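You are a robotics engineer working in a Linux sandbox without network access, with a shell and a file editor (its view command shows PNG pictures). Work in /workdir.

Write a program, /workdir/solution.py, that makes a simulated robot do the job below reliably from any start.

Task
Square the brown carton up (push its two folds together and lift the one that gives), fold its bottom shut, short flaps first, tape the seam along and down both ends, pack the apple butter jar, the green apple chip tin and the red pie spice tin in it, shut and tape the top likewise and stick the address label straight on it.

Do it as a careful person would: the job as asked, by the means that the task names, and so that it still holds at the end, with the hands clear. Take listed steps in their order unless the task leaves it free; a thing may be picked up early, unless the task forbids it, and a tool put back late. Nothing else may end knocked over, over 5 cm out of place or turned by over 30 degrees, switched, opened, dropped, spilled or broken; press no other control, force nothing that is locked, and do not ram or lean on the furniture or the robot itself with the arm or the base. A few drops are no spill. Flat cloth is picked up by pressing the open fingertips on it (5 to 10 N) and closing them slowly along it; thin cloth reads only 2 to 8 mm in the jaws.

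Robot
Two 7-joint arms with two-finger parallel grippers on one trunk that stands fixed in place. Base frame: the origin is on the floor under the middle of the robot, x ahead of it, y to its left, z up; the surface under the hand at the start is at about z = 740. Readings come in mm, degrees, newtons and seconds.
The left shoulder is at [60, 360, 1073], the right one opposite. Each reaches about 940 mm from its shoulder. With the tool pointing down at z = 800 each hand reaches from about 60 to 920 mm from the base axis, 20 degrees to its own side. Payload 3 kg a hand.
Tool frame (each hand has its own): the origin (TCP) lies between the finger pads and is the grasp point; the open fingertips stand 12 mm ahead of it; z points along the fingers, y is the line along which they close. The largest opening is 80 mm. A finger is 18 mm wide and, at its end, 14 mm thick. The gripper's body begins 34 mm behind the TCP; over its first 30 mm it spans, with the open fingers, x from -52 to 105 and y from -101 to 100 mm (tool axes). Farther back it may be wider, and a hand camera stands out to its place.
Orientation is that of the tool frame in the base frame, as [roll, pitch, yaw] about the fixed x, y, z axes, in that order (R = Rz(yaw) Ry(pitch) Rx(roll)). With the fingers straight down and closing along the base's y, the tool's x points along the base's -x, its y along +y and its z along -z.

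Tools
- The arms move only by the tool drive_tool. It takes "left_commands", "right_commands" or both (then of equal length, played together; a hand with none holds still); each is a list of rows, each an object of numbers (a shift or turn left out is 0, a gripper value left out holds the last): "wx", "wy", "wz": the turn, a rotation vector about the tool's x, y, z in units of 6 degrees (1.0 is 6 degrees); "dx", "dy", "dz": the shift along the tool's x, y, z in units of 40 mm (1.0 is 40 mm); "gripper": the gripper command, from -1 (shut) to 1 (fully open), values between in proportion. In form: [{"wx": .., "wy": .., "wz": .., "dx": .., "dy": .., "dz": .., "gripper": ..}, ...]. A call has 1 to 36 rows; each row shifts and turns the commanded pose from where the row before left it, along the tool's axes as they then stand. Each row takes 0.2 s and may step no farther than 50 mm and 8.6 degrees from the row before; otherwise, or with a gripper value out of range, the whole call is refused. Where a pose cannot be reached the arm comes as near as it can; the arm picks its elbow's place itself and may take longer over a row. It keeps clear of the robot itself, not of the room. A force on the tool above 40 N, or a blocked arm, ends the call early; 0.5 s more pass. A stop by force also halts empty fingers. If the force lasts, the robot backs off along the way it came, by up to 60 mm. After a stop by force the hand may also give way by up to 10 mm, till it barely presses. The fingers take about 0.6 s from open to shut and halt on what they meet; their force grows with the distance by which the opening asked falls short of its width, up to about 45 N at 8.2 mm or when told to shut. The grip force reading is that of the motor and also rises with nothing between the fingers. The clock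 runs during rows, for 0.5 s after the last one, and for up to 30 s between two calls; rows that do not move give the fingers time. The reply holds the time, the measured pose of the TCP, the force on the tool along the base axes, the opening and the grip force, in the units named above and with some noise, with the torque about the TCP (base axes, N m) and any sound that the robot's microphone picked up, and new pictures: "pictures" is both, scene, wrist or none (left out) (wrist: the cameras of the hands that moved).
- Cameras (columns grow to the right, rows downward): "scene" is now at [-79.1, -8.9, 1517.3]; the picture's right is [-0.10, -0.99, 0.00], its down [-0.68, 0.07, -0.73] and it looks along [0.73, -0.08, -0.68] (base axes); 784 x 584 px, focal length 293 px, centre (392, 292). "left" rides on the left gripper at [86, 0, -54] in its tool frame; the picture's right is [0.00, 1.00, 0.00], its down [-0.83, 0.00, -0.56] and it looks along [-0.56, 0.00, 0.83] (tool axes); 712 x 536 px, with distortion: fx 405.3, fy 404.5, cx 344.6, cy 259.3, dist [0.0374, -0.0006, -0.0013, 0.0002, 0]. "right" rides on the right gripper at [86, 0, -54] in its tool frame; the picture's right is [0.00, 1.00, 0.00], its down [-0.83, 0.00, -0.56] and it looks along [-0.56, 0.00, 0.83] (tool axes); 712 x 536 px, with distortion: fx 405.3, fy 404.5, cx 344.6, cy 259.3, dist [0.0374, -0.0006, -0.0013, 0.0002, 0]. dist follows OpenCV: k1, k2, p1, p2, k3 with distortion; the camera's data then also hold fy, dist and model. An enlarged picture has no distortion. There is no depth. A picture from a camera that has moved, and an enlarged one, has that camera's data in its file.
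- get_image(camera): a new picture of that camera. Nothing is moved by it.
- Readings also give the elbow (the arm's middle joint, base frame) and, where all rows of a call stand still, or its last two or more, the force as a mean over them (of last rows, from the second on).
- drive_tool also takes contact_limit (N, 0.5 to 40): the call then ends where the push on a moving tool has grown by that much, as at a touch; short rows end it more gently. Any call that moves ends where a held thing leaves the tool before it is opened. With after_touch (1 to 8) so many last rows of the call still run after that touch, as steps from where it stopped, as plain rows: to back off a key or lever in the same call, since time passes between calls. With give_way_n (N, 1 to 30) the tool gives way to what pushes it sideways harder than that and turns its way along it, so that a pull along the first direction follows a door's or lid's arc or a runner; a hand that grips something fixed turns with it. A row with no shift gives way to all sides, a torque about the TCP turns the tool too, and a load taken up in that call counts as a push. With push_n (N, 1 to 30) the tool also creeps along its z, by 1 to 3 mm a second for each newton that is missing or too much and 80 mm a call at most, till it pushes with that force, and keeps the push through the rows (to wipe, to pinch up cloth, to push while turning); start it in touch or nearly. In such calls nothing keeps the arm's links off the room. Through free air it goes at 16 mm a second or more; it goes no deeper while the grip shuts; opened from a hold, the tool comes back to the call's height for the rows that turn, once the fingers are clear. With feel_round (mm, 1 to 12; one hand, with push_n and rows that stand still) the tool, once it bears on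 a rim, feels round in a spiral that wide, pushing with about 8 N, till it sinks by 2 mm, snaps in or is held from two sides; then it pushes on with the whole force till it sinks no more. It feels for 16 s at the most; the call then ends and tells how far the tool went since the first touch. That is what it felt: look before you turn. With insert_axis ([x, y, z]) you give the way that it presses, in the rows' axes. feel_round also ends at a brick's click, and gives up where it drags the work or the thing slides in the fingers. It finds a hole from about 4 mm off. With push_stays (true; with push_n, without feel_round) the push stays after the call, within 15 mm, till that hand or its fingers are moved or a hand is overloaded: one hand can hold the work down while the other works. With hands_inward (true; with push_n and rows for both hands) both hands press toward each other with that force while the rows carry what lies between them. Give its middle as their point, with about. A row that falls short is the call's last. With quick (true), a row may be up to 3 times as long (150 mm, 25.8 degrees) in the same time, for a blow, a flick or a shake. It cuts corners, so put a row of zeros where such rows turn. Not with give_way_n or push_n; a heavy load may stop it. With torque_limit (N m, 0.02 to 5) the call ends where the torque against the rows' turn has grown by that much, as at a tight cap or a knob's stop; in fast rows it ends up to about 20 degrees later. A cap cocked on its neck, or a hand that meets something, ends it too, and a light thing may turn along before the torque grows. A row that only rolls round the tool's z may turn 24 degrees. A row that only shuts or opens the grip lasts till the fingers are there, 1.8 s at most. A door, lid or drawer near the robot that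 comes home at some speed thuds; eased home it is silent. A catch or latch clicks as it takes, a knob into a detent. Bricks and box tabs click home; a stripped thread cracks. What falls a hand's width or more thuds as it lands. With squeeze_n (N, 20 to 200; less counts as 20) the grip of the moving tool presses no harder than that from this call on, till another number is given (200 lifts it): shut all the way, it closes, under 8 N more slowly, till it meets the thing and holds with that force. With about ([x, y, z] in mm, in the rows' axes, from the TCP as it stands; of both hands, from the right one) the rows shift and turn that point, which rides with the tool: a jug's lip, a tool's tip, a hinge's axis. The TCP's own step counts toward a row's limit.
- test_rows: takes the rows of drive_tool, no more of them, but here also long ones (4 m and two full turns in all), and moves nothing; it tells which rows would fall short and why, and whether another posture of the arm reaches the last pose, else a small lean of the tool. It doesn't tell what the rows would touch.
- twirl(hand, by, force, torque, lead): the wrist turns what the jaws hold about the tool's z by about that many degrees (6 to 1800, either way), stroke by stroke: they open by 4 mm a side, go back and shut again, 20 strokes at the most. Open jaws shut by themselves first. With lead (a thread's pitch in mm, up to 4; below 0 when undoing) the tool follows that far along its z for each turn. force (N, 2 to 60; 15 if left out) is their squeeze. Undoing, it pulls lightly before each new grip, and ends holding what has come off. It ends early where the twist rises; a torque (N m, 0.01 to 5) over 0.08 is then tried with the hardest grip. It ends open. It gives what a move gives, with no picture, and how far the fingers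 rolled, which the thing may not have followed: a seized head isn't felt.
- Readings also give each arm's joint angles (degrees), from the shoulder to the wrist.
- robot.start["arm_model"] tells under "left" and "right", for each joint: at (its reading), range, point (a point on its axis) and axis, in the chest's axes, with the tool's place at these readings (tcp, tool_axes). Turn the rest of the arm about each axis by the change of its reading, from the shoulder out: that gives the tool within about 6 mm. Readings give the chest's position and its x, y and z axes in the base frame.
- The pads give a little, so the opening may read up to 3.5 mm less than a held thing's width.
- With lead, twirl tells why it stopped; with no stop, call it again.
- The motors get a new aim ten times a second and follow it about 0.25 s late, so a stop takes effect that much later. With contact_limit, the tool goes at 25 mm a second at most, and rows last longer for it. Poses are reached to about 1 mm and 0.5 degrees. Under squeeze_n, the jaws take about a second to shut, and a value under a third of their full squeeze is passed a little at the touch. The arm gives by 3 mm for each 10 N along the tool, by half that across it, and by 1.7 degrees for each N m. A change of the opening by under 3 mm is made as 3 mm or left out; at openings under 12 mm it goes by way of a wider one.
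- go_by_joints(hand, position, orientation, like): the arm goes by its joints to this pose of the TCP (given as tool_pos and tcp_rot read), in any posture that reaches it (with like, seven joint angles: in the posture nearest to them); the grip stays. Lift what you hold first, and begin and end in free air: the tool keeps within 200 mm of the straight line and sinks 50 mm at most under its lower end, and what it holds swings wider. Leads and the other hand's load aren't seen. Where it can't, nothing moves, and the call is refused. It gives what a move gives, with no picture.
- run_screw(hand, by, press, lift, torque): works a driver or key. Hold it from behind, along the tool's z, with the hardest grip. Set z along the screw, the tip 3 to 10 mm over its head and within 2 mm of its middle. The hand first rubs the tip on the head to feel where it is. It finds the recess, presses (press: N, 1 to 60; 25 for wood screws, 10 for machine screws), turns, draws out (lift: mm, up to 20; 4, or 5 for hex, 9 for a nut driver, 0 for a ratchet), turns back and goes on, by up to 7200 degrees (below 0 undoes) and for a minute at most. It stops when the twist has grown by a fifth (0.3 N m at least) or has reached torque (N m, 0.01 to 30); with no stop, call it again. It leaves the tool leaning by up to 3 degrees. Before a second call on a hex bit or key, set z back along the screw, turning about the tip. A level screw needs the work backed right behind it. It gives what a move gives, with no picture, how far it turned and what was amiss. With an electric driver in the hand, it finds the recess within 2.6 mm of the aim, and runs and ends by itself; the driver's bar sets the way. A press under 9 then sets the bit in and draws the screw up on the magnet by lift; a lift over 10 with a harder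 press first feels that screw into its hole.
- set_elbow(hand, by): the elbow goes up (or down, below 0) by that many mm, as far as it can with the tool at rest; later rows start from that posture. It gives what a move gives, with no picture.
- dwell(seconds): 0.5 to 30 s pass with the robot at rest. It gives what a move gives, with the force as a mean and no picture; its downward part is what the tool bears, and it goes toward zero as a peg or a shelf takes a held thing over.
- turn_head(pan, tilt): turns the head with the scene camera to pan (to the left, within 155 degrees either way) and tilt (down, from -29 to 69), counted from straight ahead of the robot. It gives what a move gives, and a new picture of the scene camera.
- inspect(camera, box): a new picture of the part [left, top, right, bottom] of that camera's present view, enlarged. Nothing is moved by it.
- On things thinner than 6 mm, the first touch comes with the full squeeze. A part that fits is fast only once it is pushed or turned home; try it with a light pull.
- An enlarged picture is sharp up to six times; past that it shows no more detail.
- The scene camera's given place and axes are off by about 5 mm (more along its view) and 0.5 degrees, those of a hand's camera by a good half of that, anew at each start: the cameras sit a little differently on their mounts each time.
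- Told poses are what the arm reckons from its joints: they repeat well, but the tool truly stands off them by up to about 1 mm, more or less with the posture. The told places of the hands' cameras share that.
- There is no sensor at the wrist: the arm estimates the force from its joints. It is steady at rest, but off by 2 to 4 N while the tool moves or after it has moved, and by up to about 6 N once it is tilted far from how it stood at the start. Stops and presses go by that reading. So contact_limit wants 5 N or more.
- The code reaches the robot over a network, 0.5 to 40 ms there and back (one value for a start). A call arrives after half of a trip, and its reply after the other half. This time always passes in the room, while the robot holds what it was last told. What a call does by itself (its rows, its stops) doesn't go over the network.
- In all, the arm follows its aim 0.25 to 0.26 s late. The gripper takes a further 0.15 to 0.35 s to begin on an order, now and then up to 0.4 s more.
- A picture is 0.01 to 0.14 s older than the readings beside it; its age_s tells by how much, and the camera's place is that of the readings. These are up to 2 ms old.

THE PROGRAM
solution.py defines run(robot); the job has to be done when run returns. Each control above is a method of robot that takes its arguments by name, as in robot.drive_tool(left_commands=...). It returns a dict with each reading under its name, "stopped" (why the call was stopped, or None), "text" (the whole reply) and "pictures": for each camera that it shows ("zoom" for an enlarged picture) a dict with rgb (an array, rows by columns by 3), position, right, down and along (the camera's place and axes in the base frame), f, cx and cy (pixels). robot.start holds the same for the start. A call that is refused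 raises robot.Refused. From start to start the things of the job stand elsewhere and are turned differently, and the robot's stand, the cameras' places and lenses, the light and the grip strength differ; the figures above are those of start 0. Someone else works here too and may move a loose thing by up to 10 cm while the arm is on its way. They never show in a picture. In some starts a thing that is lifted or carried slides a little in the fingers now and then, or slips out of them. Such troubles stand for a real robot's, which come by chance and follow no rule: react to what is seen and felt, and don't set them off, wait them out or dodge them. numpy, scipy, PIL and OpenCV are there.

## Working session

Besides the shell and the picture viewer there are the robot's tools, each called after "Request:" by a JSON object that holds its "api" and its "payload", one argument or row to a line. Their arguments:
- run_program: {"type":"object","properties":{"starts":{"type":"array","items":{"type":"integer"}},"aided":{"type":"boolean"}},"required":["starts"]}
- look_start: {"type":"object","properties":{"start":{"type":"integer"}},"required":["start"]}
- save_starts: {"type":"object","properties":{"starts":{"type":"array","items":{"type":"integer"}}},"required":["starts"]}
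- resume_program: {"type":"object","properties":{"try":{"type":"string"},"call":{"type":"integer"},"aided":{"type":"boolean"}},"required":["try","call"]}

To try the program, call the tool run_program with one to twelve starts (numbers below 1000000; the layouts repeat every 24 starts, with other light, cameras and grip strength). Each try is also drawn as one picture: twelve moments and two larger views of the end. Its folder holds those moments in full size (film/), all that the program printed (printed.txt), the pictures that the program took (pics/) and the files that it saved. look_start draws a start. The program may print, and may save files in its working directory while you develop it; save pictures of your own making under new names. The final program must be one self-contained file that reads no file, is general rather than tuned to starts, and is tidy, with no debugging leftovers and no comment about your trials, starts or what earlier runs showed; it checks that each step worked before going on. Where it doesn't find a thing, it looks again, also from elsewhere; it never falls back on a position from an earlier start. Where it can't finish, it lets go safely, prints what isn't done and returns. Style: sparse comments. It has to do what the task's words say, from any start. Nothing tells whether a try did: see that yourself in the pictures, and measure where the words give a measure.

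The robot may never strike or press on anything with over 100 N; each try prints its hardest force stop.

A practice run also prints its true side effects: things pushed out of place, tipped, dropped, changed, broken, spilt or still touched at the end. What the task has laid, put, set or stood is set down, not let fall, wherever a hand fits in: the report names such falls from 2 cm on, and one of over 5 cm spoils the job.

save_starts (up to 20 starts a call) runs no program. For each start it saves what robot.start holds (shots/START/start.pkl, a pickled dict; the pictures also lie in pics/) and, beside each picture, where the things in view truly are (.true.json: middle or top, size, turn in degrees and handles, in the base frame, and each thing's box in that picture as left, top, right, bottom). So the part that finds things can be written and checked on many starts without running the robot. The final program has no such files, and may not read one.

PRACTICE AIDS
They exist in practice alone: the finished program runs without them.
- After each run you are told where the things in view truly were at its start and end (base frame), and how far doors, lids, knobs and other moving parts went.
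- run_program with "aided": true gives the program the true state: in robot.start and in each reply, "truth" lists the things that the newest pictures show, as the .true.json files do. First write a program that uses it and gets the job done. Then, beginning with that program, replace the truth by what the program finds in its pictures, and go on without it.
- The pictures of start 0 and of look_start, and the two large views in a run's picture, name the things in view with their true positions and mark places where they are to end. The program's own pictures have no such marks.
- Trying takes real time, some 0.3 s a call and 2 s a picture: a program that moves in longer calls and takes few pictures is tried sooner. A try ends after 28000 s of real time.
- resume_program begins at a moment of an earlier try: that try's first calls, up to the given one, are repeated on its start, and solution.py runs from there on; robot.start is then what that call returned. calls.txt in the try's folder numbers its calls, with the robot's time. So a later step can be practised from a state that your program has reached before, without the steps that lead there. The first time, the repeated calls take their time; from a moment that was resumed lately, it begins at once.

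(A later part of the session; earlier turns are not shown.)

```bash
cd /workdir && cat src/a_math.py src/b_things.py src/c_eyes.py
```

```text
"""Squares up a flat carton, tapes its bottom, packs it, tapes its top and labels it.

Lengths are in mm, angles in degrees, forces in N, all in the robot's base frame.
"""
import contextlib
import itertools
import math
import re
from collections import Counter, namedtuple
from functools import partial

import cv2
import numpy as np
from scipy.spatial.transform import Rotation

X, Y, Z = np.eye(3)
HANDS = ('left', 'right')
TABLE = 740.0


class Trouble(Exception):
    """A step that did not work."""


class OutOfReach(Trouble):
    """A move that the arm could not make."""


# ---------------------------------------------------------------- geometry

def V(*values):
    return np.array(values, float)


def sin(degrees):
    return math.sin(math.radians(degrees))


def cos(degrees):
    return math.cos(math.radians(degrees))


def wrap(degrees, period=360):
    return (degrees + period / 2) % period - period / 2


def unit(v):
    return v / np.linalg.norm(v, axis=-1, keepdims=True)


def heading(azimuth):
    return V(cos(azimuth), sin(azimuth), 0)


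def azimuth_of(v):
    return math.degrees(math.atan2(v[1], v[0]))


def level(p, z=TABLE):
    return V(p[0], p[1], z)


def apart(p, q):
    return math.hypot(p[0] - q[0], p[1] - q[1])


def rot(axis, degrees):
    return Rotation.from_rotvec(unit(axis) * math.radians(degrees)).as_matrix()


def pose(p=(0, 0, 0), R=np.eye(3)):
    T = np.eye(4)
    T[:3, :3], T[:3, 3] = R, p
    return T


def inverse(T):
    return pose(-T[:3, :3].T @ T[:3, 3], T[:3, :3].T)


def carry(T, points):
    return np.asarray(points, float) @ T[:3, :3].T + T[:3, 3]


def shifted(T, d):
    return pose(T[:3, 3] + d, T[:3, :3])


def turned(T, point, axis, degrees):
    R = rot(axis, degrees)
    return pose(point + R @ (T[:3, 3] - point), R @ T[:3, :3])


def aim(z, x):
    """Tool axes with the fingers along z and the camera's side as near to x as can be."""
    z = unit(z)
    x = unit(x - (x @ z) * z)
    return np.column_stack([x, np.cross(z, x), z])


def down(azimuth):
    return aim(-Z, heading(azimuth))


def gap(A, B):
    turn = Rotation.from_matrix(A[:3, :3].T @ B[:3, :3]).magnitude()
    return np.linalg.norm(A[:3, 3] - B[:3, 3]), math.degrees(turn)


def between(A, B, t):
    w = Rotation.from_matrix(A[:3, :3].T @ B[:3, :3]).as_rotvec()
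    return pose(A[:3, 3] + t * (B[:3, 3] - A[:3, 3]), A[:3, :3] @ Rotation.from_rotvec(w * t).as_matrix())


def standing(place, z=TABLE):
    """The frame of a thing at place = (x, y, azimuth)."""
    return pose(level(place, z), rot(Z, place[2]))


def block(xs, ys, zs):
    return np.array([(x, y, z) for x in xs for y in ys for z in zs], float)


def drum(centre, radius, zs):
    return np.array([level(centre, z) + radius * heading(a) for z in zs for a in range(0, 360, 12)])


# ---------------------------------------------------------------- the things

HALF_LENGTH, HALF_WIDTH, CARD = 101.7, 71.7, 3.4
LONG_HINGE, SHORT_HINGE, FLAP = 51.0, 47.3, 70.3
FAR, LEFT, NEAR, RIGHT = range(4)
OPEN, SPREAD, SPRUNG, SHUT = V(0, 0, 0, 0), V(0, -48, 0, -48), V(85, 41, 85, 41), V(90, 90, 90, 90)
LABEL_Z = TABLE + 75

# along: its place on the carton's length; tilt: how the hand leans to keep off the short flaps
Good = namedtuple('Good', 'name colour body_colour radius height lid_radius lid_height along tilt')
GOODS = (Good('apple butter jar', 'gold', 'warm', 26, 66, 24.5, 13, 64, -19),
         Good('green apple chip tin', 'green', 'green', 27, 70, 27, 24, -55, 35),
         Good('red pie spice tin', 'red', 'red', 22, 55, 22, 22, 5, 3))
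OPEN_CARTON = namedtuple('Obstacle', 'radius height')(140, 175)


def carton(corner=90, plus=OPEN, minus=OPEN):
    """Walls and flaps as slabs about the carton's middle: x along the long walls, z through the tube.

    corner is the angle between the walls. plus and minus give how far the flaps at either end of z
    are folded in, for the walls at +x, +y, -x and -y.
    """
    slant = 70 * heading(corner)
    corners = [100 * X - slant, 100 * X + slant, -100 * X + slant, -100 * X - slant]
    slabs = []
    for i in range(4):
        a, b = corners[i], corners[(i + 1) % 4]
        along, half = unit(b - a), np.linalg.norm(b - a) / 2
        out = np.cross(along, Z)
        middle = (a + b) / 2 + out * CARD / 2
        hinge = LONG_HINGE if i % 2 else SHORT_HINGE
        skin = (-CARD / 2, CARD / 2)
        slabs.append(middle + block((-half, half), skin, (-hinge, hinge)) @ np.array([along, out, Z]))
        for up, folded in ((Z, plus[i]), (-Z, minus[i])):
            axes = np.array([along, cos(folded) * out + sin(folded) * up, cos(folded) * up - sin(folded) * out])
            slabs.append(middle + hinge * up + block((3 - half, half - 3), skin, (0, FLAP)) @ axes)
    return slabs


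def placed(T, solids):
    return [carry(T, solid) for solid in solids]


def lying_carton(place, corner):
    """On a long wall; place gives the tube's middle and the way from the left fold to the right one."""
    return placed(standing(place, TABLE + CARD + 70 * sin(corner)) @ pose(R=rot(X, 90)), carton(corner))


def flat_carton(place):
    return lying_carton(place, 2)


def standing_carton(place, flaps, corner, bottom_up):
    """Bottom up, it stands on its open top flaps; else on its shut bottom."""
    z = TABLE + LONG_HINGE + (FLAP if bottom_up else CARD / 2)
    return placed(standing(place, z), carton(corner, flaps, OPEN if bottom_up else SHUT))


def carton_on_end(place, flaps):
    """Standing on a short wall, its shut bottom ahead."""
    return placed(standing(place, TABLE + HALF_LENGTH + CARD / 2) @ pose(R=rot(Y, 90)), carton(90, SHUT, flaps))


def lid(good, place):
    return [drum(place, good.lid_radius, (TABLE + good.height - good.lid_height, TABLE + good.height - 0.5))]


def fallen_frame(good, place):
    """place gives the middle of a good that lies on its side, and the way from its lid to its foot."""
    return standing(place, TABLE + good.radius) @ pose(good.height / 2 * X, rot(Y, -90))


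def fallen_good(good, place):
    """Its parts on either side of the paper band."""
    top = drum((0, 0), good.lid_radius, (0.6 * good.height, good.height - 0.5))
    return placed(fallen_frame(good, place), [top, drum((0, 0), good.radius, (1, 13))])


def gun_frame(place):
    """x runs from the handle to the roller, y to the side of the roll."""
    return standing(place, TABLE + 29)


def gun_red_parts(place):
    handle = np.vstack([block((-150.5, -18.5), (-24.6, -12.2), (-14, 10)), block((-146.5, -22.5), (-28.6, -8.2), (-14, 10)),
                        block((-146.5, -22.5), (-24.6, -12.2), (-18, 14))])
    return placed(gun_frame(place), [handle, drum((37.1, 9), 37.6, (24,))])


def label_sheet(place):
    return placed(standing(place, LABEL_Z), [block((-57, 57), (-38, 38), (0,))])


def feeder(label):
    return placed(standing(label), [block((-34, 86), (-59, 59), (0, LABEL_Z - TABLE))])


# ---------------------------------------------------------------- pictures

class Lens:
    """What is learnt about a camera: the table's colour in it and the error of its told place."""

    def __init__(self, mm, degrees):
        self.grey = V(150, 150, 150)
        self.error = np.zeros(6)
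        self.doubt = V(mm, mm, mm, degrees, degrees, degrees)


class View:
    def __init__(self, picture, lens):
        self.lens, self.f, self.centre = lens, picture['f'], V(picture['cx'], picture['cy'])
        rgb = np.ascontiguousarray(picture['rgb'], np.uint8)
        if picture.get('dist') is not None:
            def matrix(fy):
                return np.array([[self.f, 0, picture['cx']], [0, fy, picture['cy']], [0, 0, 1]], float)
            rgb = cv2.undistort(rgb, matrix(picture['fy']), V(*picture['dist']), None, matrix(self.f))
        self.rgb = cv2.GaussianBlur(rgb.astype(np.float32), (0, 0), 0.7)
        self.size = V(rgb.shape[1], rgb.shape[0])
        axes = np.column_stack([picture['right'], picture['down'], picture['along']])
        self.told = pose(picture['position'], Rotation.from_matrix(axes).as_matrix())

    def frame(self):
        error = self.lens.error
        return self.told @ pose(error[:3], Rotation.from_rotvec(error[3:], degrees=True).as_matrix())

    def project(self, points):
        p = carry(inverse(self.frame()), points)
        return self.centre + self.f * p[..., :2] / np.maximum(p[..., 2:], 1)

    def shows(self, uv, border=0):
        return ((uv >= border) & (uv <= self.size - 1 - border)).all(-1)

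    def pixels_per_mm(self, point):
        return self.f / np.linalg.norm(point - self.told[:3, 3])

    def tone(self, colour):
        """How much each pixel is of that colour, from 0 to 1."""
        r, g, b = np.moveaxis(self.rgb / self.lens.grey.astype(np.float32), -1, 0)
        total = r + g + b + 0.4

        def ramp(value, low, high):
            return np.clip((value - low) / (high - low), 0, 1)

        warm = (r - b) / total
        if colour == 'warm':
            return ramp(warm, 0.06, 0.14)
        if colour == 'card':
            return ramp(warm, 0.04, 0.15) * ramp((g - b) / total, 0.01, 0.05)
        if colour == 'gold':
            return ramp((np.minimum(r, g) - b) / total, 0.13, 0.21) * ramp(g / (r + 0.01), 0.66, 0.74)
        if colour == 'green':
            return ramp((g - np.maximum(r, b)) / total, 0.03, 0.15)
        if colour == 'red':
            return ramp((r - 1.6 * np.maximum(g, b)) / total, 0.03, 0.2)
        if colour == 'white':
            return ramp(np.minimum(r, np.minimum(g, b)), 0.3, 1.8)
        if colour == 'paper':
            return ramp(warm, 0.02, 0.04) * ramp(warm, 0.13, 0.11) * ramp(g, 0.85, 1.0)
        if colour == 'dim':
            return ramp(g, 0.8, 0.72) * ramp(warm, 0.13, 0.1)
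        if colour == 'dark':
            return ramp(g, 0.6, 0.5) * ramp(warm, 0.015, -0.015)
        return ramp(abs(warm), 0.06, 0.04) * ramp(g, 0.72, 0.8)

    def learn_grey(self, points):
        """Takes the commonest colour at these points for the table's."""
        uv = self.project(points)
        colours = sample(self.rgb, uv[self.shows(uv, 4)][None])[0] + 1
        casts = colours / colours.sum(1, keepdims=True)
        plain = np.linalg.norm(casts - 1 / 3, axis=1) < 0.07
        near = np.linalg.norm(casts - np.median(casts[plain], axis=0), axis=1) < 0.015
        self.lens.grey = np.median(colours[near], axis=0)


def sample(image, uv):
    uv = uv.astype(np.float32)
    return cv2.remap(image, uv[..., 0], uv[..., 1], cv2.INTER_LINEAR, borderValue=0)


class Plan:
    """A level grid of points, for seeing a picture from straight above."""

    def __init__(self, xs, ys, z, cell=2):
        self.xs, self.ys, self.cell = np.arange(*xs, cell), np.arange(*ys, cell), cell
        self.points = block(self.xs, self.ys, (z,)).reshape(len(self.xs), len(self.ys), 3)

    def tone(self, view, colour):
        return sample(view.tone(colour), view.project(self.points))

    def blobs(self, mask, least, opening=6, closing=0):
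        """The points of each patch of at least that area, largest first."""
        mask = mask.astype(np.uint8)
        for operation, mm in ((cv2.MORPH_CLOSE, closing), (cv2.MORPH_OPEN, opening)):
            mask = cv2.morphologyEx(mask, operation, np.ones((int(mm / self.cell) | 1,) * 2, np.uint8))
        _, labels, stats, _ = cv2.connectedComponentsWithStats(mask, connectivity=4)
        areas = stats[1:, cv2.CC_STAT_AREA] * self.cell ** 2
        return [self.points[labels == i + 1][:, :2] for i in np.argsort(-areas) if areas[i] >= least]


def rectangle(points):
    """Middle, azimuth of the long side, length and width of the least rectangle round the points."""
    middle, (a, b), azimuth = cv2.minAreaRect(points.astype(np.float32))
    return V(*middle), azimuth + (90 if b > a else 0), max(a, b), min(a, b)


def silhouette(view, solids):
    cover = np.zeros(view.rgb.shape[:2], np.uint8)
    for solid in solids:
        hull = cv2.convexHull(np.clip(view.project(solid), -2e3, 4e3).astype(np.float32))
        cv2.fillConvexPoly(cover, np.round(hull * 16).astype(np.int32), 1, shift=4)
    return cover


class Outline:
    """Points on the outline of convex solids, each matched to the picture's nearest falling edge."""

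    def __init__(self, view, tone, solids, reach):
        self.view, corners = view, np.vstack(solids)
        self.scale = view.pixels_per_mm(corners.mean(0))
        uv = view.project(corners)
        spacing = max(3, np.ptp(uv, axis=0).sum() / 150)
        rows, first = [], 0
        for solid in solids:
            hull = first + cv2.convexHull(uv[first:first + len(solid)].astype(np.float32), returnPoints=False)[:, 0]
            for i, j in zip(hull, np.roll(hull, -1)):
                n = min(200, int(np.linalg.norm(uv[j] - uv[i]) / spacing + 0.7))
                rows += [(i, j, (k + 0.5) / n) for k in range(n)]
            first += len(solid)
        rows = np.array(rows).reshape(-1, 3)
        self.i, self.j, self.t = rows[:, 0].astype(int), rows[:, 1].astype(int), rows[:, 2:]
        self.normal = unit(uv[self.j] - uv[self.i])[:, ::-1] * V(1, -1)
        here = self.points(corners)
        beyond = here[:, None] + V(2, 2 + 4 * self.scale)[:, None] * self.normal[:, None]
        keep = view.shows(here, 8) & ~sample(silhouette(view, solids), beyond).any(1)
        self.count = max(keep.sum(), 1)
        offsets = np.arange(-reach * self.scale - 2, reach * self.scale + 2.1, 0.5)
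        profile = sample(tone, here[:, None] + offsets[:, None] * self.normal[:, None])
        fall, offsets = np.maximum(profile[:, :-6] - profile[:, 6:], 0), offsets[3:-3]
        peak = (fall * (1 - 0.4 * abs(offsets) / offsets[-1])).argmax(1)
        strength = fall[np.arange(len(fall)), peak]
        weight = np.maximum(fall - strength[:, None] / 2, 0) * (abs(offsets - offsets[peak, None]) < 3.1) + 1e-9
        self.edge = here + ((weight @ offsets) / weight.sum(1))[:, None] * self.normal
        self.keep = keep & (strength > 0.25 * np.ptp(np.percentile(profile, (5, 95))) + 0.04) & view.shows(self.edge, 6)

    def points(self, corners):
        return self.view.project(corners[self.i] * (1 - self.t) + corners[self.j] * self.t)

    def misfit(self, corners):
        return ((self.points(corners) - self.edge) * self.normal).sum(1)[self.keep] / self.scale


def fit(shape, start, views, colour, reaches=(14, 6, 3, 2), lenses=(), doubt=30, slack=1.2):
    """Fits the parameters of shape, and the errors of the given lenses, to its outline in the views.

    Returns the parameters and the share of the outline that matches within slack mm, in the worst view.
    """
    n, tones = len(start), [view.tone(colour) for view in views]
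    prior = np.concatenate([start, np.zeros(6 * len(lenses))])
    doubts = np.concatenate([np.broadcast_to(doubt, n)] + [lens.doubt for lens in lenses])
    p = np.concatenate([start] + [lens.error for lens in lenses])

    def corners(q):
        for k, lens in enumerate(lenses):
            lens.error = q[n + 6 * k:n + 6 * k + 6]
        return np.vstack(shape(q[:n]))

    def misfit(q):
        points = corners(q)
        return np.concatenate([outline.misfit(points) for outline in outlines])

    for reach in reaches:
        outlines = [Outline(view, tone, shape(p[:n]), reach) for view, tone in zip(views, tones)]
        r = misfit(p)
        J = np.column_stack([(misfit(p + 0.05 * axis) - r) / 0.05 for axis in np.eye(len(p))])
        step = np.zeros(len(p))
        for width in np.geomspace(reach, reach / 4, 5):
            weighted = J.T * (0.4 / (1 + ((r + J @ step) / width) ** 2))
            step = np.linalg.solve(weighted @ J + np.diag(doubts ** -2.0), -weighted @ r - (p - prior) / doubts ** 2)
        p = p + step
        points = corners(p)
    return p[:n], min((abs(o.misfit(points)) < slack + 0.7 / o.scale).sum() / o.count for o in outlines)


def best_fit(shape, starts, view, colour, least, **options):
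    fits = [fit(shape, start, [view], colour, **options) for start in starts]
    place, share = max(fits, key=lambda f: f[1], default=(None, 0))
    return place if share >= least else None


def share_of(view, colour, points):
    return float(sample(view.tone(colour), view.project(points)[None]).mean())


# ---------------------------------------------------------------- finding things

Table = namedtuple('Table', 'front left leaflet')


def find_table(view):
    view.learn_grey(Plan((560, 800), (-560, 480), TABLE, 8).points.reshape(-1, 3))
    plan = Plan((200, 1150), (-700, 900), TABLE, 4)
    bare, dim = plan.tone(view, 'table') > 0.5, plan.tone(view, 'dim') > 0.5
    ahead = abs(plan.ys) < 300
    under = (dim[:, ahead].sum(1) > 4 * bare[:, ahead].sum(1)) & (dim[:, ahead].mean(1) > 0.35) & (plan.xs < 640)
    front = plan.xs[under].max(initial=plan.xs[0]) + 8
    strip = bare[(plan.xs > front + 10) & (plan.xs < front + 100)].mean(0) > 0.3
    off = np.convolve(strip, np.ones(20), 'full')[19:] == 0
    left = plan.ys[np.argmax(off & (plan.ys > 350))] - 4
    behind = (plan.points[..., 0] > front + 250) & (plan.points[..., 0] < front + 620) & (abs(plan.points[..., 1]) < 450)
    sheets = plan.blobs((plan.tone(view, 'paper') > 0.5) & behind, 8000, 20, 12)
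    leaflet = cv2.convexHull(sheets[0].astype(np.float32))[:, 0] if sheets else None
    return Table(front, left, leaflet)


def table_plan(table, z):
    return Plan((table.front - 70, table.front + 600), (table.left - 1320, table.left + 10), z)


def find_flat_carton(view, table):
    """The slots between the upper layer's flaps lie nearer to the left fold, which tells the ends apart."""
    def slots(place):
        across = [*range(-110, -60, 3), *range(60, 110, 3)]
        points = carry(standing(place, TABLE + 12), block(range(-44, -15), across, (0,))).reshape(29, -1, 3)
        shades = sample(view.rgb[..., 0], view.project(points)).mean(1)
        return 1 - shades.min() / (np.median(shades) + 1)

    plan = table_plan(table, TABLE + 9)
    card = (plan.tone(view, 'card') > 0.5) & (plan.points[..., 0] > table.front - 15)
    for blob in plan.blobs(card, 45000, 30, 10)[:2]:
        middle, azimuth, _, _ = rectangle(blob)
        starts = [V(*middle, wrap(azimuth + turn)) for turn in (0, 90, 180, 270)]
        fits = [fit(flat_carton, start, [view], 'card', (25, 14, 6, 3, 2)) for start in starts]
        place, share = max(fits, key=lambda f: min(f[1], 0.5) + slots(f[0]))
        if share > 0.4 and slots(place) > 0.07:
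            return place
    return None


def find_good(view, table, good, gun):
    """Its place (x, y) if it stands, or (x, y, azimuth) if it has fallen over."""
    def patches(z, least, opening):
        plan = table_plan(table, TABLE + z)
        middles = [blob.mean(0) for blob in plan.blobs(plan.tone(view, good.colour) > 0.5, least, opening)]
        return [p for p in middles if apart(p, gun) > 170][:5]

    def band(T, z, colour):
        facing = azimuth_of(carry(inverse(T), view.told[:3, 3]))
        return share_of(view, colour, carry(T, [good.radius * heading(facing + a) + z * Z for a in range(-40, 41, 10)]))

    def banded(place):
        T, depth = fallen_frame(good, place), good.lid_height - 4.5
        lid_first = band(T, good.height - depth, good.colour) > band(T, depth, good.colour) + 0.3
        return lid_first and band(T, 8, good.body_colour) > band(T, 24, good.body_colour) + 0.2

    upright = best_fit(partial(lid, good), patches(good.height - 8, 900, 14), view, good.colour, 0.6)
    if upright is not None and band(pose(level(upright)), 8, good.body_colour) > 0.3:
        return upright
    starts = [V(*p + 20 * heading(a)[:2], a) for p in patches(good.radius + 10, 200, 6)[:3] for a in range(0, 360, 30)]
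    fits = [fit(partial(fallen_good, good), start, [view], good.body_colour, (20, 12, 6, 3, 2)) for start in starts]
    place, share = max((f for f in fits if banded(f[0])), key=lambda f: f[1], default=(None, 0))
    return place if share > (0.5 if upright is None else 0.7) else upright


def find_gun(view, table):
    plan = table_plan(table, TABLE + 50)
    blobs = plan.blobs(plan.tone(view, 'red') > 0.5, 1500, 8)[:6]
    starts = []
    for hub in blobs:
        for handle in blobs:
            way = hub.mean(0) - handle.mean(0)
            if 100 < np.linalg.norm(way) < 165 and rectangle(handle)[2] > 100:
                azimuth = azimuth_of(way) + wrap(rectangle(handle)[1] - azimuth_of(way), 180)
                starts.append(V(*(hub.mean(0) - (rot(Z, azimuth) @ V(37, 9, 0))[:2]), azimuth))
    return best_fit(gun_red_parts, starts, view, 'red', 0.6)


def find_label(view, table):
    """The label's middle and the azimuth from its free end to the end that lies on the feeder."""
    def on_feeder(place):
        return view.tone('dark')[silhouette(view, feeder(place)) > silhouette(view, label_sheet(place))].mean()

    plan = table_plan(table, LABEL_Z)
    dark, white = plan.tone(view, 'dark') > 0.5, plan.tone(view, 'white')
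    for blob in plan.blobs(dark & (plan.points[..., 0] > table.front + 5), 3000, 8, 6)[:4]:
        hull = cv2.convexHull(blob.astype(np.float32))
        if cv2.contourArea(hull) > 35000:
            continue
        near = np.linalg.norm(plan.points[..., :2] - hull[:, 0].mean(0), axis=-1) < 130
        for sheet in plan.blobs(near & (white > 0.85 * np.percentile(white[near], 95)), 4000, 10, 14)[:1]:
            middle, azimuth, _, _ = rectangle(sheet)
            place = best_fit(label_sheet, [V(*middle, azimuth)], view, 'white', 0.6, reaches=(5, 3, 2))
            if place is not None:
                return max((V(*place[:2], wrap(place[2] + turn)) for turn in (0, 180)), key=on_feeder)
    return None
```

```bash
cd /workdir && cat src/d_arms.py src/e_sight.py src/z_run.py
```

```text
# ---------------------------------------------------------------- the arms

SHOULDER = V(60, -360, 1073)  # the right one; the left arm and its joint angles are its mirror image
LOWEST = V(-164, -99, -164, 6, -164, -33, -209)
HIGHEST = V(164, 99, 164, 174, 164, 179, 119)
HOME = {'left': pose((450, 450, 1050), down(180)), 'right': pose((450, -450, 1050), down(180))}
ASIDE = pose((280, -740, 1150), down(120))  # where the right hand waits while the left one works on its side
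HOME_JOINTS = V(-13, -25, 0, 147, 0, 58, -13)
GIVE = 0.45  # mm that the arm yields for each newton
TIP = 12  # from the TCP to the fingertips


def postures(hand, T):
    """The elbow-up joint angles that reach T, and how far each set stays from its limits."""
    def dot(a, b):
        return (a * b).sum(-1, keepdims=True)

    def angle(a, b, axis):
        return np.arctan2(dot(np.cross(a, b), axis), dot(a, b))

    if hand == 'left':
        T = np.diag([1, -1, 1, 1]) @ T @ np.diag([1, -1, 1, 1])
    q7 = np.radians(np.arange(LOWEST[6], HIGHEST[6], 3))[:, None]
    x, y, z = T[:3, :3].T
    offset = np.sin(q7) * y - np.cos(q7) * x
    wrist = T[:3, 3] - 210.4 * z - 88 * offset
    back = SHOULDER - wrist
    span, upper, fore = np.sqrt(dot(back, back)), math.hypot(316, 82.5), math.hypot(384, 82.5)
    found = []
    with np.errstate(invalid='ignore'):
        q4 = (2 * math.pi - math.atan2(316, 82.5) - math.atan2(384, 82.5)
              - np.arccos((upper ** 2 + fore ** 2 - span ** 2) / (2 * upper * fore)))
        off_line = np.arccos((fore ** 2 + span ** 2 - upper ** 2) / (2 * fore * span)) + math.atan2(82.5, 384)
        spread = np.arccos(-np.cos(off_line) * span / np.hypot(dot(back, z), dot(back, offset)))
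        for side in (1, -1):
            q6 = (np.arctan2(dot(back, offset), dot(back, z)) + side * spread + math.pi / 2) % math.tau - math.pi / 2
            forearm = np.cos(q6) * z + np.sin(q6) * offset
            inward = unit(back - dot(back, forearm) * forearm)
            upper_arm, elbow_axis = np.cos(q4) * forearm - np.sin(q4) * inward, np.cross(forearm, inward)
            lean = np.where(upper_arm[:, :1] < 0, -1, 1)
            q1 = np.arctan2(lean * upper_arm[:, 1:2], lean * upper_arm[:, :1])
            q3 = angle(np.hstack([-np.sin(q1), np.cos(q1), 0 * q1]), elbow_axis, upper_arm)
            q5 = angle(elbow_axis, np.cross(offset, z), forearm)
            found.append(np.degrees(np.hstack([q1, lean * np.arccos(upper_arm[:, 2:]), q3, q4, q5, q6, q7])))
    q = np.vstack(found)
    q = q[np.isfinite(q).all(1)]
    q = q[(abs(q[:, 1]) < 92) & (abs(q[:, 2]) < 110)]
    return q, np.minimum(np.minimum(q - LOWEST, HIGHEST - q).min(1), q[:, 3] - 30)


def leeway(hand, *poses):
    """Degrees to the nearest joint limit at the worst of the poses, in postures like the usual one."""
    def best(q, margin):
        return margin[(abs(q[:, 2]) < 45) & (abs(q[:, 4]) < 100)].max(initial=-1)
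    return min(best(*postures(hand, T)) for T in poses)


def wrist_over(hand, T):
    """The leeway and the joint angles of the best posture with the wrist turned over and the elbow out."""
    return max(((margin, q.tolist()) for q, margin in zip(*postures(hand, T)) if q[4] < -60 and min(q[1], q[2]) > 0),
               default=(-90, HOME_JOINTS))


class Arms:
    def __init__(self, robot):
        self.robot, self.last, self.heard = robot, robot.start, Counter()
        self.aimed = {hand: self.pose(hand) for hand in HANDS}

    def pose(self, hand):
        turn = Rotation.from_euler('xyz', self.last[hand + '_tcp_rot'], degrees=True)
        return pose(self.last[hand + '_tool_pos'], turn.as_matrix())

    def force(self, hand):
        return V(*self.last[hand + '_force'])

    def opening(self, hand):
        return self.last[hand + '_opening']

    def squeeze(self, hand):
        return self.last[hand + '_grasp_force']

    def joints(self, hand):
        return V(*self.last[hand + '_joint angles'])

    def call(self, name, **arguments):
        try:
            self.last = getattr(self.robot, name)(**arguments)
        except self.robot.Refused as refusal:
            raise OutOfReach(f'the robot refused a move ({refusal})') from None
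        self.heard.update(re.findall(r'\b(?:rip|snap)\b', self.last['text']))
        return self.last

    def sync(self, *hands):
        for hand in hands or HANDS:
            self.aimed[hand] = self.pose(hand)

    def rows(self, ways, step, turn):
        """Rows of equal number that take each hand through its poses."""
        rows, now = {hand: [] for hand in ways}, dict(self.aimed)
        for leg in range(max(map(len, ways.values()))):
            goal = {hand: way[leg] if leg < len(way) else now[hand] for hand, way in ways.items()}
            gaps = [gap(now[hand], goal[hand]) for hand in ways]
            n = max(1, math.ceil(max(max(mm / step, degrees / turn) for mm, degrees in gaps) - 1e-6))
            for hand in ways:
                path = [between(now[hand], goal[hand], k / n) for k in range(n + 1)]
                for A, B in zip(path, path[1:]):
                    D = inverse(A) @ B
                    values = [*D[:3, 3] / 40, *Rotation.from_matrix(D[:3, :3]).as_rotvec(degrees=True) / 6]
                    rows[hand].append(dict(zip(('dx', 'dy', 'dz', 'wx', 'wy', 'wz'), map(float, values))))
            now.update(goal)
        return rows, now

    def move(self, left=None, right=None, step=40, turn=8, jaws=None, wait=0, **options):
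        """Takes one or both hands through poses, at most step mm and turn degrees in a row.

        Returns whether a contact_limit ended the move; any other stop is trouble.
        """
        jaws = jaws or {}
        ways = {hand: [] for hand in jaws}
        for hand, way in zip(HANDS, (left, right)):
            if way is not None:
                ways[hand] = [way] if isinstance(way, np.ndarray) else list(way)
        rows, goal = self.rows(ways, step, turn)
        for hand in ways:
            rows[hand] += [{'dx': 0.0} for _ in range(max(wait, 0 if rows[hand] else 1))]
            if hand in jaws:
                rows[hand][0]['gripper'] = float(np.clip(jaws[hand] / 40 - 1, -1, 1))
        for first in range(0, len(rows[hand]), 36):
            reply = self.call('drive_tool', **{h + '_commands': rows[h][first:first + 36] for h in ways}, **options)
            if 'out of reach' in reply['text']:
                self.sync(*ways)
                raise OutOfReach('a pose was out of reach')
            if reply['stopped']:
                self.sync(*ways)
                if 'contact_limit' not in options:
                    raise Trouble(reply['stopped'])
                return True
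        for hand in ways:
            along = goal[hand][:3, 2]
            crept = (self.pose(hand) - goal[hand])[:3, 3] @ along + GIVE * options.get('push_n', 0)
            self.aimed[hand] = shifted(goal[hand], crept * along) if 'push_n' in options else goal[hand]
        return False

    def go(self, hand, way, jaws=None, **options):
        return self.move(**{hand: way}, jaws=None if jaws is None else {hand: jaws}, **options)

    def grip(self, hand, opening, wait=2):
        self.move(jaws={hand: opening}, wait=wait)
        return self.opening(hand)

    def reaches(self, hand, way):
        rows, _ = self.rows({hand: way}, 60, 20)
        return 'fall short' not in self.robot.test_rows(**{hand + '_commands': rows[hand]})['text']

    def swing(self, hand, T, like):
        """Goes through free air to T, into the posture nearest to those joint angles."""
        orientation = Rotation.from_matrix(T[:3, :3]).as_euler('xyz', degrees=True)
        reply = self.call('go_by_joints', hand=hand, position=T[:3, 3].tolist(), orientation=orientation.tolist(),
                          like=[float(q) for q in like])
        self.sync(hand)
        if reply['stopped']:
            raise Trouble(reply['stopped'])

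    def home(self, *hands):
        """Rises clear of the work and goes to the side, where the head camera sees past the arm."""
        def away(hand):
            return max(gap(self.pose(hand), HOME[hand])) > 4

        hands, ways = hands or HANDS, {}
        for hand in filter(away, hands):
            T = self.aimed[hand]
            if apart(T[:3, 3], HOME[hand][:3, 3]) > 20 and T[2, 3] < 1010:
                ways[hand] = [pose(level(T[:3, 3], 1020), T[:3, :3])]
            if abs(self.joints(hand)[4]) < 75:
                ways[hand] = ways.get(hand, []) + [HOME[hand]]
        if ways:
            with contextlib.suppress(OutOfReach):
                self.move(**ways, wait=1)
            self.sync(*ways)
        for hand in hands:
            if away(hand) or abs(self.joints(hand) - HOME_JOINTS).max() > 30:
                self.swing(hand, HOME[hand], HOME_JOINTS)

    def let_go(self):
        """Sets down whatever a hand holds, opens both and takes them clear, as far as they will go."""
        self.sync()
        for hand in HANDS:
            with contextlib.suppress(Trouble):
                T = self.aimed[hand]
                if self.squeeze(hand) > 12 and self.opening(hand) > 1.2:
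                    self.go(hand, pose(level(T[:3, 3], TABLE + 35), T[:3, :3]), step=5, contact_limit=6)
                    self.grip(hand, self.opening(hand) + 20)
                if apart(T[:3, 3], HOME[hand][:3, 3]) > 20:
                    self.go(hand, shifted(self.aimed[hand], -60 * T[:3, 2]), step=10)
        for hand in HANDS:
            with contextlib.suppress(Trouble):
                self.home(hand)


# ---------------------------------------------------------------- looking

def camera_over(point, height, back, azimuth=180):
    """A hand pose whose camera is that far above the table and looks at the point from that azimuth."""
    return pose(level(point, TABLE + height - 54) + (back - 86) * heading(azimuth), down(azimuth))


class Eyes:
    def __init__(self, arms):
        self.arms = arms
        self.lenses = {'scene': Lens(6, 0.6), 'left': Lens(3, 0.35), 'right': Lens(3, 0.35)}
        self.wide = self.table = None

    def look(self, camera):
        return View(self.arms.robot.get_image(camera=camera)['pictures'][camera], self.lenses[camera])

    def zoom(self, points):
        """An enlarged picture from the head that takes in these points."""
        uv = self.wide.project(points)
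        size = self.wide.size
        half = size * np.clip((np.ptp(uv, axis=0) / size).max(), 1 / 6, 1) / 2
        middle = np.clip((uv.min(0) + uv.max(0)) / 2, half, size - half)
        reply = self.arms.robot.inspect(camera='scene', box=[*(middle - half).tolist(), *(middle + half).tolist()])
        return View(reply['pictures']['zoom'], self.lenses['scene'])

    def zoom_at(self, point, radius, height=0):
        return self.zoom(level(point) + block((-radius, radius), (-radius, radius), (0, height)))

    def zoom_across(self, right, left):
        return self.zoom(block((self.table.front - 20, self.table.front + 560), (right, left), (TABLE,)))

    def look_over(self, hand, point, height, back, azimuth=180):
        self.arms.go(hand, camera_over(point, height, back, azimuth), jaws=80, wait=2)
        return self.look(hand)

    def survey(self):
        """Finds the table and the flat carton, and uses the carton to true up all three cameras."""
        for pan, tilt in ((0, 45), (0, 52), (8, 40)):
            reply = self.arms.call('turn_head', pan=pan, tilt=tilt)
            self.wide = View(reply['pictures']['scene'], self.lenses['scene'])
            self.table = find_table(self.wide)
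            place = find_flat_carton(self.wide, self.table)
            if place is not None:
                break
        else:
            raise Trouble('the flat carton is not to be seen')
        views = [self.zoom_at(place, 210)]
        around = Plan((self.table.front + 10, place[0] + 200), (place[1] - 350, place[1] + 350), TABLE, 8).points
        for hand, side in (('left', 105), ('right', 255)):
            views += [self.look_over(hand, place, 360, 200, azimuth) for azimuth in (180, side)]
            views[-2].learn_grey(around.reshape(-1, 3))
            self.arms.home(hand)
        lenses = list(self.lenses.values())
        place, share = fit(flat_carton, place, views, 'card', (28, 14, 6, 3, 3, 3), lenses, slack=3)
        if share < 0.7:
            for lens in lenses:
                lens.error = np.zeros(6)
            raise Trouble('the cameras do not agree on where the carton lies')
        self.table = find_table(self.wide)
        return place

    def search(self, name, finder, hand):
        """Looks for a thing with the head, and then from above with that hand."""
        table, side = self.table, 1 if hand == 'left' else -1
        self.arms.home()
        halves = [(-150, table.left), (table.left - 1300, 0)][::side]
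        for half in halves:
            place = finder(self.zoom_across(*half), table)
            if place is not None:
                return place
        for y in (500, 250, 0):
            place = finder(self.look_over(hand, (min(table.front + 230, 760), side * y), 380, 230), table)
            if place is not None:
                self.arms.home(hand)
                return place
        raise Trouble(f'the {name} is not to be seen')


# ---------------------------------------------------------------- the job

STEPS = (  # what it is, how it is done and how often it may be tried
    ('finding the things', look_round, 2),
    ('making room', make_room, 6),
    ('squaring the carton up', square_up, 4),
    ('standing it bottom up', stand_bottom_up, 3),
    ('folding the bottom shut', fold_flaps, 4),
    ('taping the bottom', tape_seam, 3),
    ('tipping the carton on end', tip_on_end, 3),
    ('standing it upright', stand_upright, 3),
    ('spreading the top flaps', spread_long_flaps, 3),
    *((f'packing the {good.name}', partial(pack_good, good), 5) for good in GOODS),
    ('raising the top flaps', erect_long_flaps, 3),
    ('folding the top shut', fold_flaps, 4),
    ('taping the top', tape_seam, 3),
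    ('sticking the label on', stick_label, 1),
    ('pressing the label down', press_label, 2),
    ('putting the tape gun back', return_gun, 3))


def run(robot):
    job = Job(robot)
    for k, (_, step, tries) in enumerate(STEPS):
        try:
            job.attempt(step, tries)
        except Exception as trouble:
            print(f'Stopped: {trouble}. Not done: {", ".join(name for name, _, _ in STEPS[k:])}.')
            job.arms.let_go()
            return
    print('The carton is packed, taped and labelled.')
```

```bash
cd /workdir && cat src/f_job.py src/h_close.py
```

```text
# ---------------------------------------------------------------- the job's state

Site = namedtuple('Site', 'work flat shelf')


class Job:
    def __init__(self, robot):
        self.arms = Arms(robot)
        self.eyes = Eyes(self.arms)
        self.goods = {}  # those that stand on the table
        self.packed = {}
        self.fold_heights = itertools.cycle((9, 10.5, 8))
        self.box = self.gun = self.gun_home = self.label = self.site = self.lifted = None
        self.squeezed, self.bottom_up, self.flaps, self.tape_run = False, True, OPEN, False

    def rim(self):
        """The height of the upper long flaps' hinges."""
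        return TABLE + 2 * LONG_HINGE + (FLAP if self.bottom_up else CARD / 2) + 0.5

    def on_box(self, along, across, z):
        return level(self.box, z) + along * heading(self.box[2]) + across * heading(self.box[2] + 90)

    def attempt(self, step, tries=3):
        """Repeats a step, which looks afresh each time, until it works."""
        for tries_left in reversed(range(tries)):
            try:
                return step(self)
            except Trouble as trouble:
                if not tries_left:
                    raise
                print(f'Trying again: {trouble}')
                self.arms.let_go()

    def obstacles(self):
        return self.goods if self.bottom_up else {**self.goods, OPEN_CARTON: self.box}

    def locate_flat_carton(self):
        self.arms.home()
        place = find_flat_carton(self.eyes.zoom_at(self.box, 230), self.eyes.table)
        self.box = self.eyes.search('flat carton', find_flat_carton, 'left') if place is None else place

    def locate_box(self, name, shape, guesses=((),), doubt=(), above=0):
        """Fits the carton's place near where it should be, and any further parameters from their guesses."""
        self.arms.home()
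        options = dict(doubt=V(30, 30, 15, *doubt))
        for radius, shifts in ((150, (0,)), (250, (-70, 0, 70))):
            views = [self.eyes.zoom_at(self.box, radius, 260)]
            starts = [V(*self.box + shift, *guess) for shift in block(shifts, shifts, (0,)) for guess in guesses]
            found = best_fit(shape, starts, views[0], 'card', 0.7, reaches=(30, 20, 10, 5, 3, 2), **options)
            if found is not None:
                break
        else:
            raise Trouble(f'the carton is not seen {name}')
        if above:
            views.append(self.eyes.look_over('left', found, above, 170, found[2] + 180))
            found, _ = fit(shape, found, views, 'card', (5, 3, 2), **options)
            self.arms.home('left')
        self.box = found[:3]
        return found[3:], views


def look_round(job):
    """Finds everything and picks the places to work at."""
    eyes = job.eyes
    job.arms.home()
    job.box = eyes.survey()
    job.gun = eyes.search('tape gun', find_gun, 'right')
    job.label = eyes.search('address label', find_label, 'right')
    for good in GOODS:
        job.goods[good] = look_for(job, good)[:2]
    feeder_side = feeder(job.label)[0][:, 1].max()
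    table = eyes.table
    free_to = table.front + 380 if table.leaflet is None else table.leaflet[:, 0].min()
    x = max(table.front + 90, min(610, free_to - 225))
    flat = V(x, max(40, feeder_side + 305), -90)
    # This place and turn of the seam leave the taping arm the most room in its joints.
    y, azimuth = (np.interp(x, (525, 610, 645), values) for values in ((80, 10, -15), (10, 1, -3)))
    work = V(x, max(y, feeder_side + 130), azimuth)
    job.site = Site(work, flat, max(flat[1] + 335, job.box[1] + 250))


# ---------------------------------------------------------------- the jar and the tins

HAND_POINTS = np.vstack([block((-9, 9), (-54, -40, 40, 54), (TIP,)), block((-9, 9), (-66, 66), (-9,)),
                         block((-28, 28), range(-102, 103, 17), (-37, -68, -100)), block((-52,), (-20, 20), (-45, -83)),
                         block((50, 68, 86), (-13, 13), (-37,)), block((105,), (-13, 13), (-52,)),
                         drum((0, 0), 48, (-110, -140))[::3]])
FIRM, SHALLOW = 16, 2  # how far from a good's top the TCP holds it
RAISING = ((180, -30), (0, 50))  # turns and tilts from which the hand can bring a fallen good upright

# The camera lies toward the azimuth; a positive tilt raises it.
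Clasp = namedtuple('Clasp', 'x y z azimuth tilt')


def clasp_pose(clasp, up=0):
    x, y, z, azimuth, tilt = clasp
    return pose((x, y, z + up), aim(sin(tilt) * heading(azimuth) - cos(tilt) * Z, heading(azimuth)))


def clasp_way(start, end, up):
    return [clasp_pose(clasp, up) for clasp in np.linspace(start, end, 10)]


def upright_clasps(good, place, tilts, depth):
    return [Clasp(*place, TABLE + good.height - depth, azimuth, tilt) for tilt in tilts for azimuth in range(75, 256, 15)]


def fallen_clasps(good, place, turns_and_tilts):
    grip = level(place) - (good.height / 2 - FIRM) * heading(place[2])
    return [Clasp(*grip[:2], TABLE + good.radius + 2, (place[2] + turn + 40) % 360 - 40, tilt) for turn, tilt in turns_and_tilts]


def room(good, things, points):
    """How far the points keep from the things other than that good."""
    return min([np.hypot(*(points[points[:, 2] < TABLE + other.height + 8, :2] - place[:2]).T).min(initial=999) - other.radius
                for other, place in things.items() if other != good], default=50)


def best_clasp(good, things, clasps):
    """The one in which the left hand keeps clearest of the other things and of its joints' limits, or None."""
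    rated = []
    for clasp in clasps:
        clear = room(good, things, carry(clasp_pose(clasp), HAND_POINTS))
        margin = leeway('left', clasp_pose(clasp), clasp_pose(clasp, 110)) if clear > 7 else -1
        if margin > 5:
            rated.append((min(clear, 25) + min(margin, 25) - 0.3 * abs(clasp.tilt) - 0.04 * abs(clasp.azimuth - 180), clasp))
    return max(rated)[1] if rated else None


def packing_clasp(good, things):
    return best_clasp(good, things, upright_clasps(good, things[good], [good.tilt], SHALLOW))


def holds(arms, good):
    return abs(arms.opening('left') + 1.5 - 2 * good.lid_radius) < 6


def look_for(job, good):
    return job.eyes.search(good.name, lambda view, table: find_good(view, table, good, job.gun), 'left')


def approach(job, good, clasp):
    """Brings the open hand over a standing good and aims the clasp anew by its camera."""
    arms, top = job.arms, TABLE + good.height - clasp.z
    arms.go('left', [clasp_pose(clasp, 130), clasp_pose(clasp, top + 50)], jaws=80)
    arms.go('left', clasp_pose(clasp, top + 26), step=15, wait=2)
    view = job.eyes.look('left')
    place, _ = fit(partial(lid, good), V(*clasp[:2]), [view], good.colour, (10, 5, 3))
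    if apart(place, clasp) > 10 or view.tone(good.colour)[silhouette(view, lid(good, place)) > 0].mean() < 0.55:
        raise Trouble(f'the {good.name} is not where it was')
    return Clasp(*place, *clasp[2:])


def take_good(job, good, clasp):
    arms = job.arms
    if arms.go('left', clasp_pose(clasp), step=10, wait=1, contact_limit=9):
        raise Trouble(f'the fingers struck the {good.name}')
    arms.grip('left', 0)
    if not holds(arms, good):
        raise Trouble(f'the fingers missed the {good.name}')


def carrying_way(job, good, start, end):
    """Low over the table, where a fall does little harm: round the other things if it can be, else over them."""
    def detour(p):
        return apart(start, p) + apart(p, end)

    held = drum((0, 0), good.radius + 10, (TABLE + 10,))
    middle = np.add(start, end) / 2
    spots = block(np.arange(job.eyes.table.front + 50, max(start.x, end.x), 30), np.linspace(start.y, end.y, 7), (0,))
    for spot in [middle, *sorted(spots, key=detour)]:
        via = V(*spot[:2], *middle[2:])
        way = clasp_way(start, via, 26) + clasp_way(via, end, 26)[1:]
        swept = np.vstack([[*carry(T, HAND_POINTS), *held + level(T[:3, 3], 0)] for T in way[2:-2]])
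        if room(good, job.obstacles(), swept) > 7 and leeway('left', *way[::3]) > 5:
            return way
    return clasp_way(start, end, 92)


def move_good(job, good, start, end):
    arms, way = job.arms, carrying_way(job, good, start, end)
    take_good(job, good, start)
    arms.go('left', way + [clasp_pose(end, 20)], step=20, turn=6)
    if not holds(arms, good):
        raise Trouble(f'the {good.name} slipped out of the fingers')
    arms.go('left', clasp_pose(end, -1), step=5, wait=1, contact_limit=7)
    arms.grip('left', 80)
    arms.go('left', clasp_pose(end, 110), step=25)
    job.goods[good] = V(end.x, end.y)


def shelved(job, good):
    return job.goods[good][1] > job.site.shelf - 8 and packing_clasp(good, job.goods) is not None


def shelf_places(job, good):
    """Free places beside the working area from which this good, and those already there, can be packed."""
    table, shelf = job.eyes.table, job.site.shelf
    near = max(table.front + 50, 480)
    spots = block(np.arange(near, 810, 20), np.arange(shelf, table.left - 45, 20), (0,))[:, :2]
    for spacing, spot in itertools.product((95, 75), sorted(spots, key=lambda p: p[0] + 0.7 * p[1])):
        goods = {**job.goods, good: spot}
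        if all(apart(spot, place) > spacing for other, place in goods.items() if other != good):
            if all(packing_clasp(other, goods) for other in goods if other == good or shelved(job, other)):
                yield spot


def plan_aside(job, goods):
    """The first of these goods that can be put aside, with the clasps for taking it and for setting it down."""
    for good in goods:
        pick = partial(best_clasp, good, job.obstacles())
        start = pick(upright_clasps(good, job.goods[good], (0, -15, -25, -35, -42), FIRM))
        for spot in shelf_places(job, good) if start else ():
            end = pick(upright_clasps(good, spot, [start.tilt], FIRM))
            if end:
                return good, start, end
    raise Trouble('the goods stand so that the hand cannot get at them')


def put_aside(job, goods):
    good, start, end = plan_aside(job, goods)
    move_good(job, good, approach(job, good, start), end)


def plan_raising(job, good, place):
    """Clasps that stand a fallen good on the shelf or lay it where this can be done next, or None."""
    pick = partial(best_clasp, good, job.obstacles())
    for hold in (*RAISING, *itertools.product((180, 0), (0, -20, 25))):
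        start = pick(fallen_clasps(good, place, [hold]))
        for spot in shelf_places(job, good) if start else ():
            if hold in RAISING:
                end = pick(upright_clasps(good, spot, [start.tilt - math.copysign(90, start.tilt)], FIRM))
            else:
                places = [p for p in block(spot[:1], spot[1:], range(-90, 91, 30)) if pick(fallen_clasps(good, p, RAISING))]
                end = pick([clasp for p in places for clasp in fallen_clasps(good, p, [hold])])
            if end and leeway('left', *clasp_way(start, end, 60)) > 5:
                return start, end
    return None


def locate_goods(job):
    """Finds the goods that are still on the table, and stands up any that has fallen over."""
    for _ in range(6):
        places = {good: look_for(job, good) for good in job.goods}
        job.goods = {good: place[:2] for good, place in places.items()}
        fallen = next((good for good in places if len(places[good]) == 3), None)
        if fallen is None:
            return
        clasps = plan_raising(job, fallen, places[fallen])
        if clasps:
            job.arms.go('left', [clasp_pose(clasps[0], up) for up in (220, 130, 70)], jaws=80, step=30)
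            move_good(job, fallen, *clasps)
        else:
            put_aside(job, [good for good in places if 0 < apart(places[good], places[fallen]) < 130])
    raise Trouble('the goods do not stay upright')


def make_room(job):
    for _ in range(6):
        locate_goods(job)
        in_the_way = [good for good in GOODS if not shelved(job, good)]
        if not in_the_way:
            return
        put_aside(job, sorted(in_the_way, key=lambda good: -good.tilt))
    raise Trouble('the goods are still in the way')


# ---------------------------------------------------------------- folding the flaps

def locate_standing(job, *guesses, close=False):
    """Finds the standing carton and the angles of its upper flaps, which are like one of the guesses."""
    def shape(p):
        return standing_carton(p[:3], p[3:7], p[7], job.bottom_up)

    above = job.rim() - TABLE + 290 if close else 0
    found, views = job.locate_box('standing', shape, [(*flaps, 90) for flaps in guesses], (6, 6, 6, 6, 4), above)
    job.flaps = V(*(flap_angle(job, views, flap, found[4]) if -25 < angle < 78 else angle for flap, angle in enumerate(found[:4])))
    if job.flaps[[LEFT, RIGHT]].max() > 20:
        job.flaps[[NEAR, FAR]] = SPRUNG[[NEAR, FAR]]
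    return views


def flap_angle(job, views, flap, corner):
    """A folded flap is no part of the outline, so it is found by the sharp lines of its three edges."""
    slopes = [np.dstack(np.gradient(np.log(view.rgb[..., 0] + 20))[::-1]) for view in views]
    edges = (((1, 5), (3, 7)), ((0, 1), (2, 3)), ((4, 5), (6, 7)))

    def sharpness(slope, a, b):
        normal = unit(b - a)[::-1] * V(1, -1)
        lines = a + np.linspace(0.15, 0.85, 20)[:, None] * (b - a) + V(-1, 0, 1)[:, None, None] * normal
        steep = abs(sample(slope, lines) @ normal)
        return (steep / (steep + 0.05)).mean(1).max()

    def match(angle):
        slab = standing_carton(job.box, OPEN + angle, corner, job.bottom_up)[3 * flap + 1]
        return sum(max(sharpness(slope, *view.project(slab[list(ends)])) for ends in faces)
                   for view, slope in zip(views, slopes) for faces in edges)

    return max(range(-40 if flap in (LEFT, RIGHT) else -10, 91, 2), key=match)


def touching(R, point, normal):
    """The pose with axes R whose fingertips touch, at point, a face with that outward normal."""
    return pose(point - R @ V(9 * np.clip(-5 * R[:, 0] @ normal, -1, 1), 0, TIP), R)


def preload(angle):
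    return np.interp(angle, (0, 30), (3, 1))


def fold_short(hand, job, start):
    """Shut fingertips follow a short flap's edge past level: the left hand the near one, the right the far one."""
    arms, sign = job.arms, 1 if hand == 'left' else -1
    inward, side = sign * heading(job.box[2]), sign * heading(job.box[2] + 90)
    hinge = job.on_box(-sign * HALF_LENGTH, sign * 27, job.rim() - 4)
    most = 108 if job.bottom_up else 104

    def edge(angle, dz):
        lean = 0 if hand == 'left' else np.interp(angle, (20, 65), (20, 0))
        R = aim(-cos(lean) * Z - sin(lean) * side, side)
        tip = hinge + (70 * sin(angle) - 4) * inward + (70 * cos(angle) + 1.75 * sin(angle) + dz) * Z + 9 * side
        return pose(tip - R @ V(9, 0, TIP), R)

    start = start if start > 8 else 0
    arms.go(hand, [edge(start, 70), edge(start, 14)], jaws=0, step=30)
    arms.go(hand, edge(start, -preload(start)), step=7, wait=1)
    arms.go(hand, [edge(a, -preload(a)) for a in np.linspace(start + 5, start + 30, 6)], step=6)
    arms.go(hand, [edge(a, -1) for a in np.linspace(start + 40, most, 8)], step=10, wait=3)
    arms.go(hand, [edge(a, 2) for a in np.linspace(most, 50, 5)] + [edge(50, 15)], step=14)
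    arms.go(hand, [edge(50, 110), HOME[hand]])


def long_edge(job, hand, angle, dz):
    """Shut fingertips on the edge of the long flap on that hand's side."""
    inward = heading(job.box[2] + (-90 if hand == 'left' else 90))
    tilt = np.interp(angle, (0, 55), (10 if hand == 'left' else 28, 42))
    R = aim(sin(tilt) * inward - cos(tilt) * Z, -inward)
    along, outer = sin(angle) * inward + cos(angle) * Z, sin(angle) * Z - cos(angle) * inward
    edge = level(job.box, job.rim()) - HALF_WIDTH * inward + 70 * along + (1.75 + 9 * max(0, sin(angle + tilt - 90))) * outer
    return pose(edge + dz * Z - TIP * R[:, 2], R)


def long_arc(job, hand, first, last, steps):
    return [long_edge(job, hand, a, -preload(a)) for a in np.linspace(first, last, steps)]


def leave_long(job, hand):
    arms = job.arms
    arms.go(hand, [long_edge(job, hand, a, 3) for a in np.linspace(90, 35, 5)] + [long_edge(job, hand, 35, 40)], step=14)
    arms.go(hand, [long_edge(job, hand, 20, 100), HOME[hand]])


def fold_right_long(job, start):
    """The left hand keeps both short flaps down until the long one is over them."""
    arms, left, start = job.arms, heading(job.box[2] + 90), start - 3.5

    def hold(dz):
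        return pose(job.on_box(0, 38, job.rim() - 4 + TIP + dz), down(job.box[2] + 90))

    over = long_edge(job, 'right', start, 20)
    arms.move([hold(150), hold(55)], [shifted(over, 70 * Z - 60 * left), over], jaws={'left': 80, 'right': 0}, step=30)
    arms.go('left', hold(1), step=8, wait=1)
    arms.go('right', long_arc(job, 'right', start, start, 1), step=7, wait=2)
    arms.go('right', long_arc(job, 'right', start + 5, 40, 9), step=7)
    arms.go('left', [hold(30), shifted(hold(90), 4 * left), shifted(hold(170), 60 * left), HOME['left']], step=30)
    arms.go('right', long_arc(job, 'right', 48, 91, 6), step=9, wait=3)
    leave_long(job, 'right')


def fold_left_long(job, start):
    arms, start = job.arms, start - 1
    arms.go('left', [long_edge(job, 'left', start, 80), long_edge(job, 'left', start, 14)], jaws=0, step=30)
    arms.go('left', long_arc(job, 'left', start, start, 1), step=7, wait=1)
    arms.go('left', long_arc(job, 'left', start + 5, 30, 7) + long_arc(job, 'left', 40, 91, 6), step=9, wait=3)
    leave_long(job, 'left')


def fold_flaps(job):
    """The short flaps first. Each one springs back to about its rest angle until tape holds it."""
    order = ((NEAR, partial(fold_short, 'left'), 57), (FAR, partial(fold_short, 'right'), 57),
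             (RIGHT, fold_right_long, 41), (LEFT, fold_left_long, 41))
    locate_standing(job, job.flaps, close=True)
    for k, (flap, fold, rest) in enumerate(order):
        if any(job.flaps[later] > angle - 16 for later, _, angle in order[k:]):
            continue
        before = job.flaps.copy()
        fold(job, before[flap])
        job.flaps[flap] = rest
        locate_standing(job, job.flaps, before, close=True)
        if job.flaps[flap] <= rest - 16:
            raise Trouble('a flap has not stayed folded')
```

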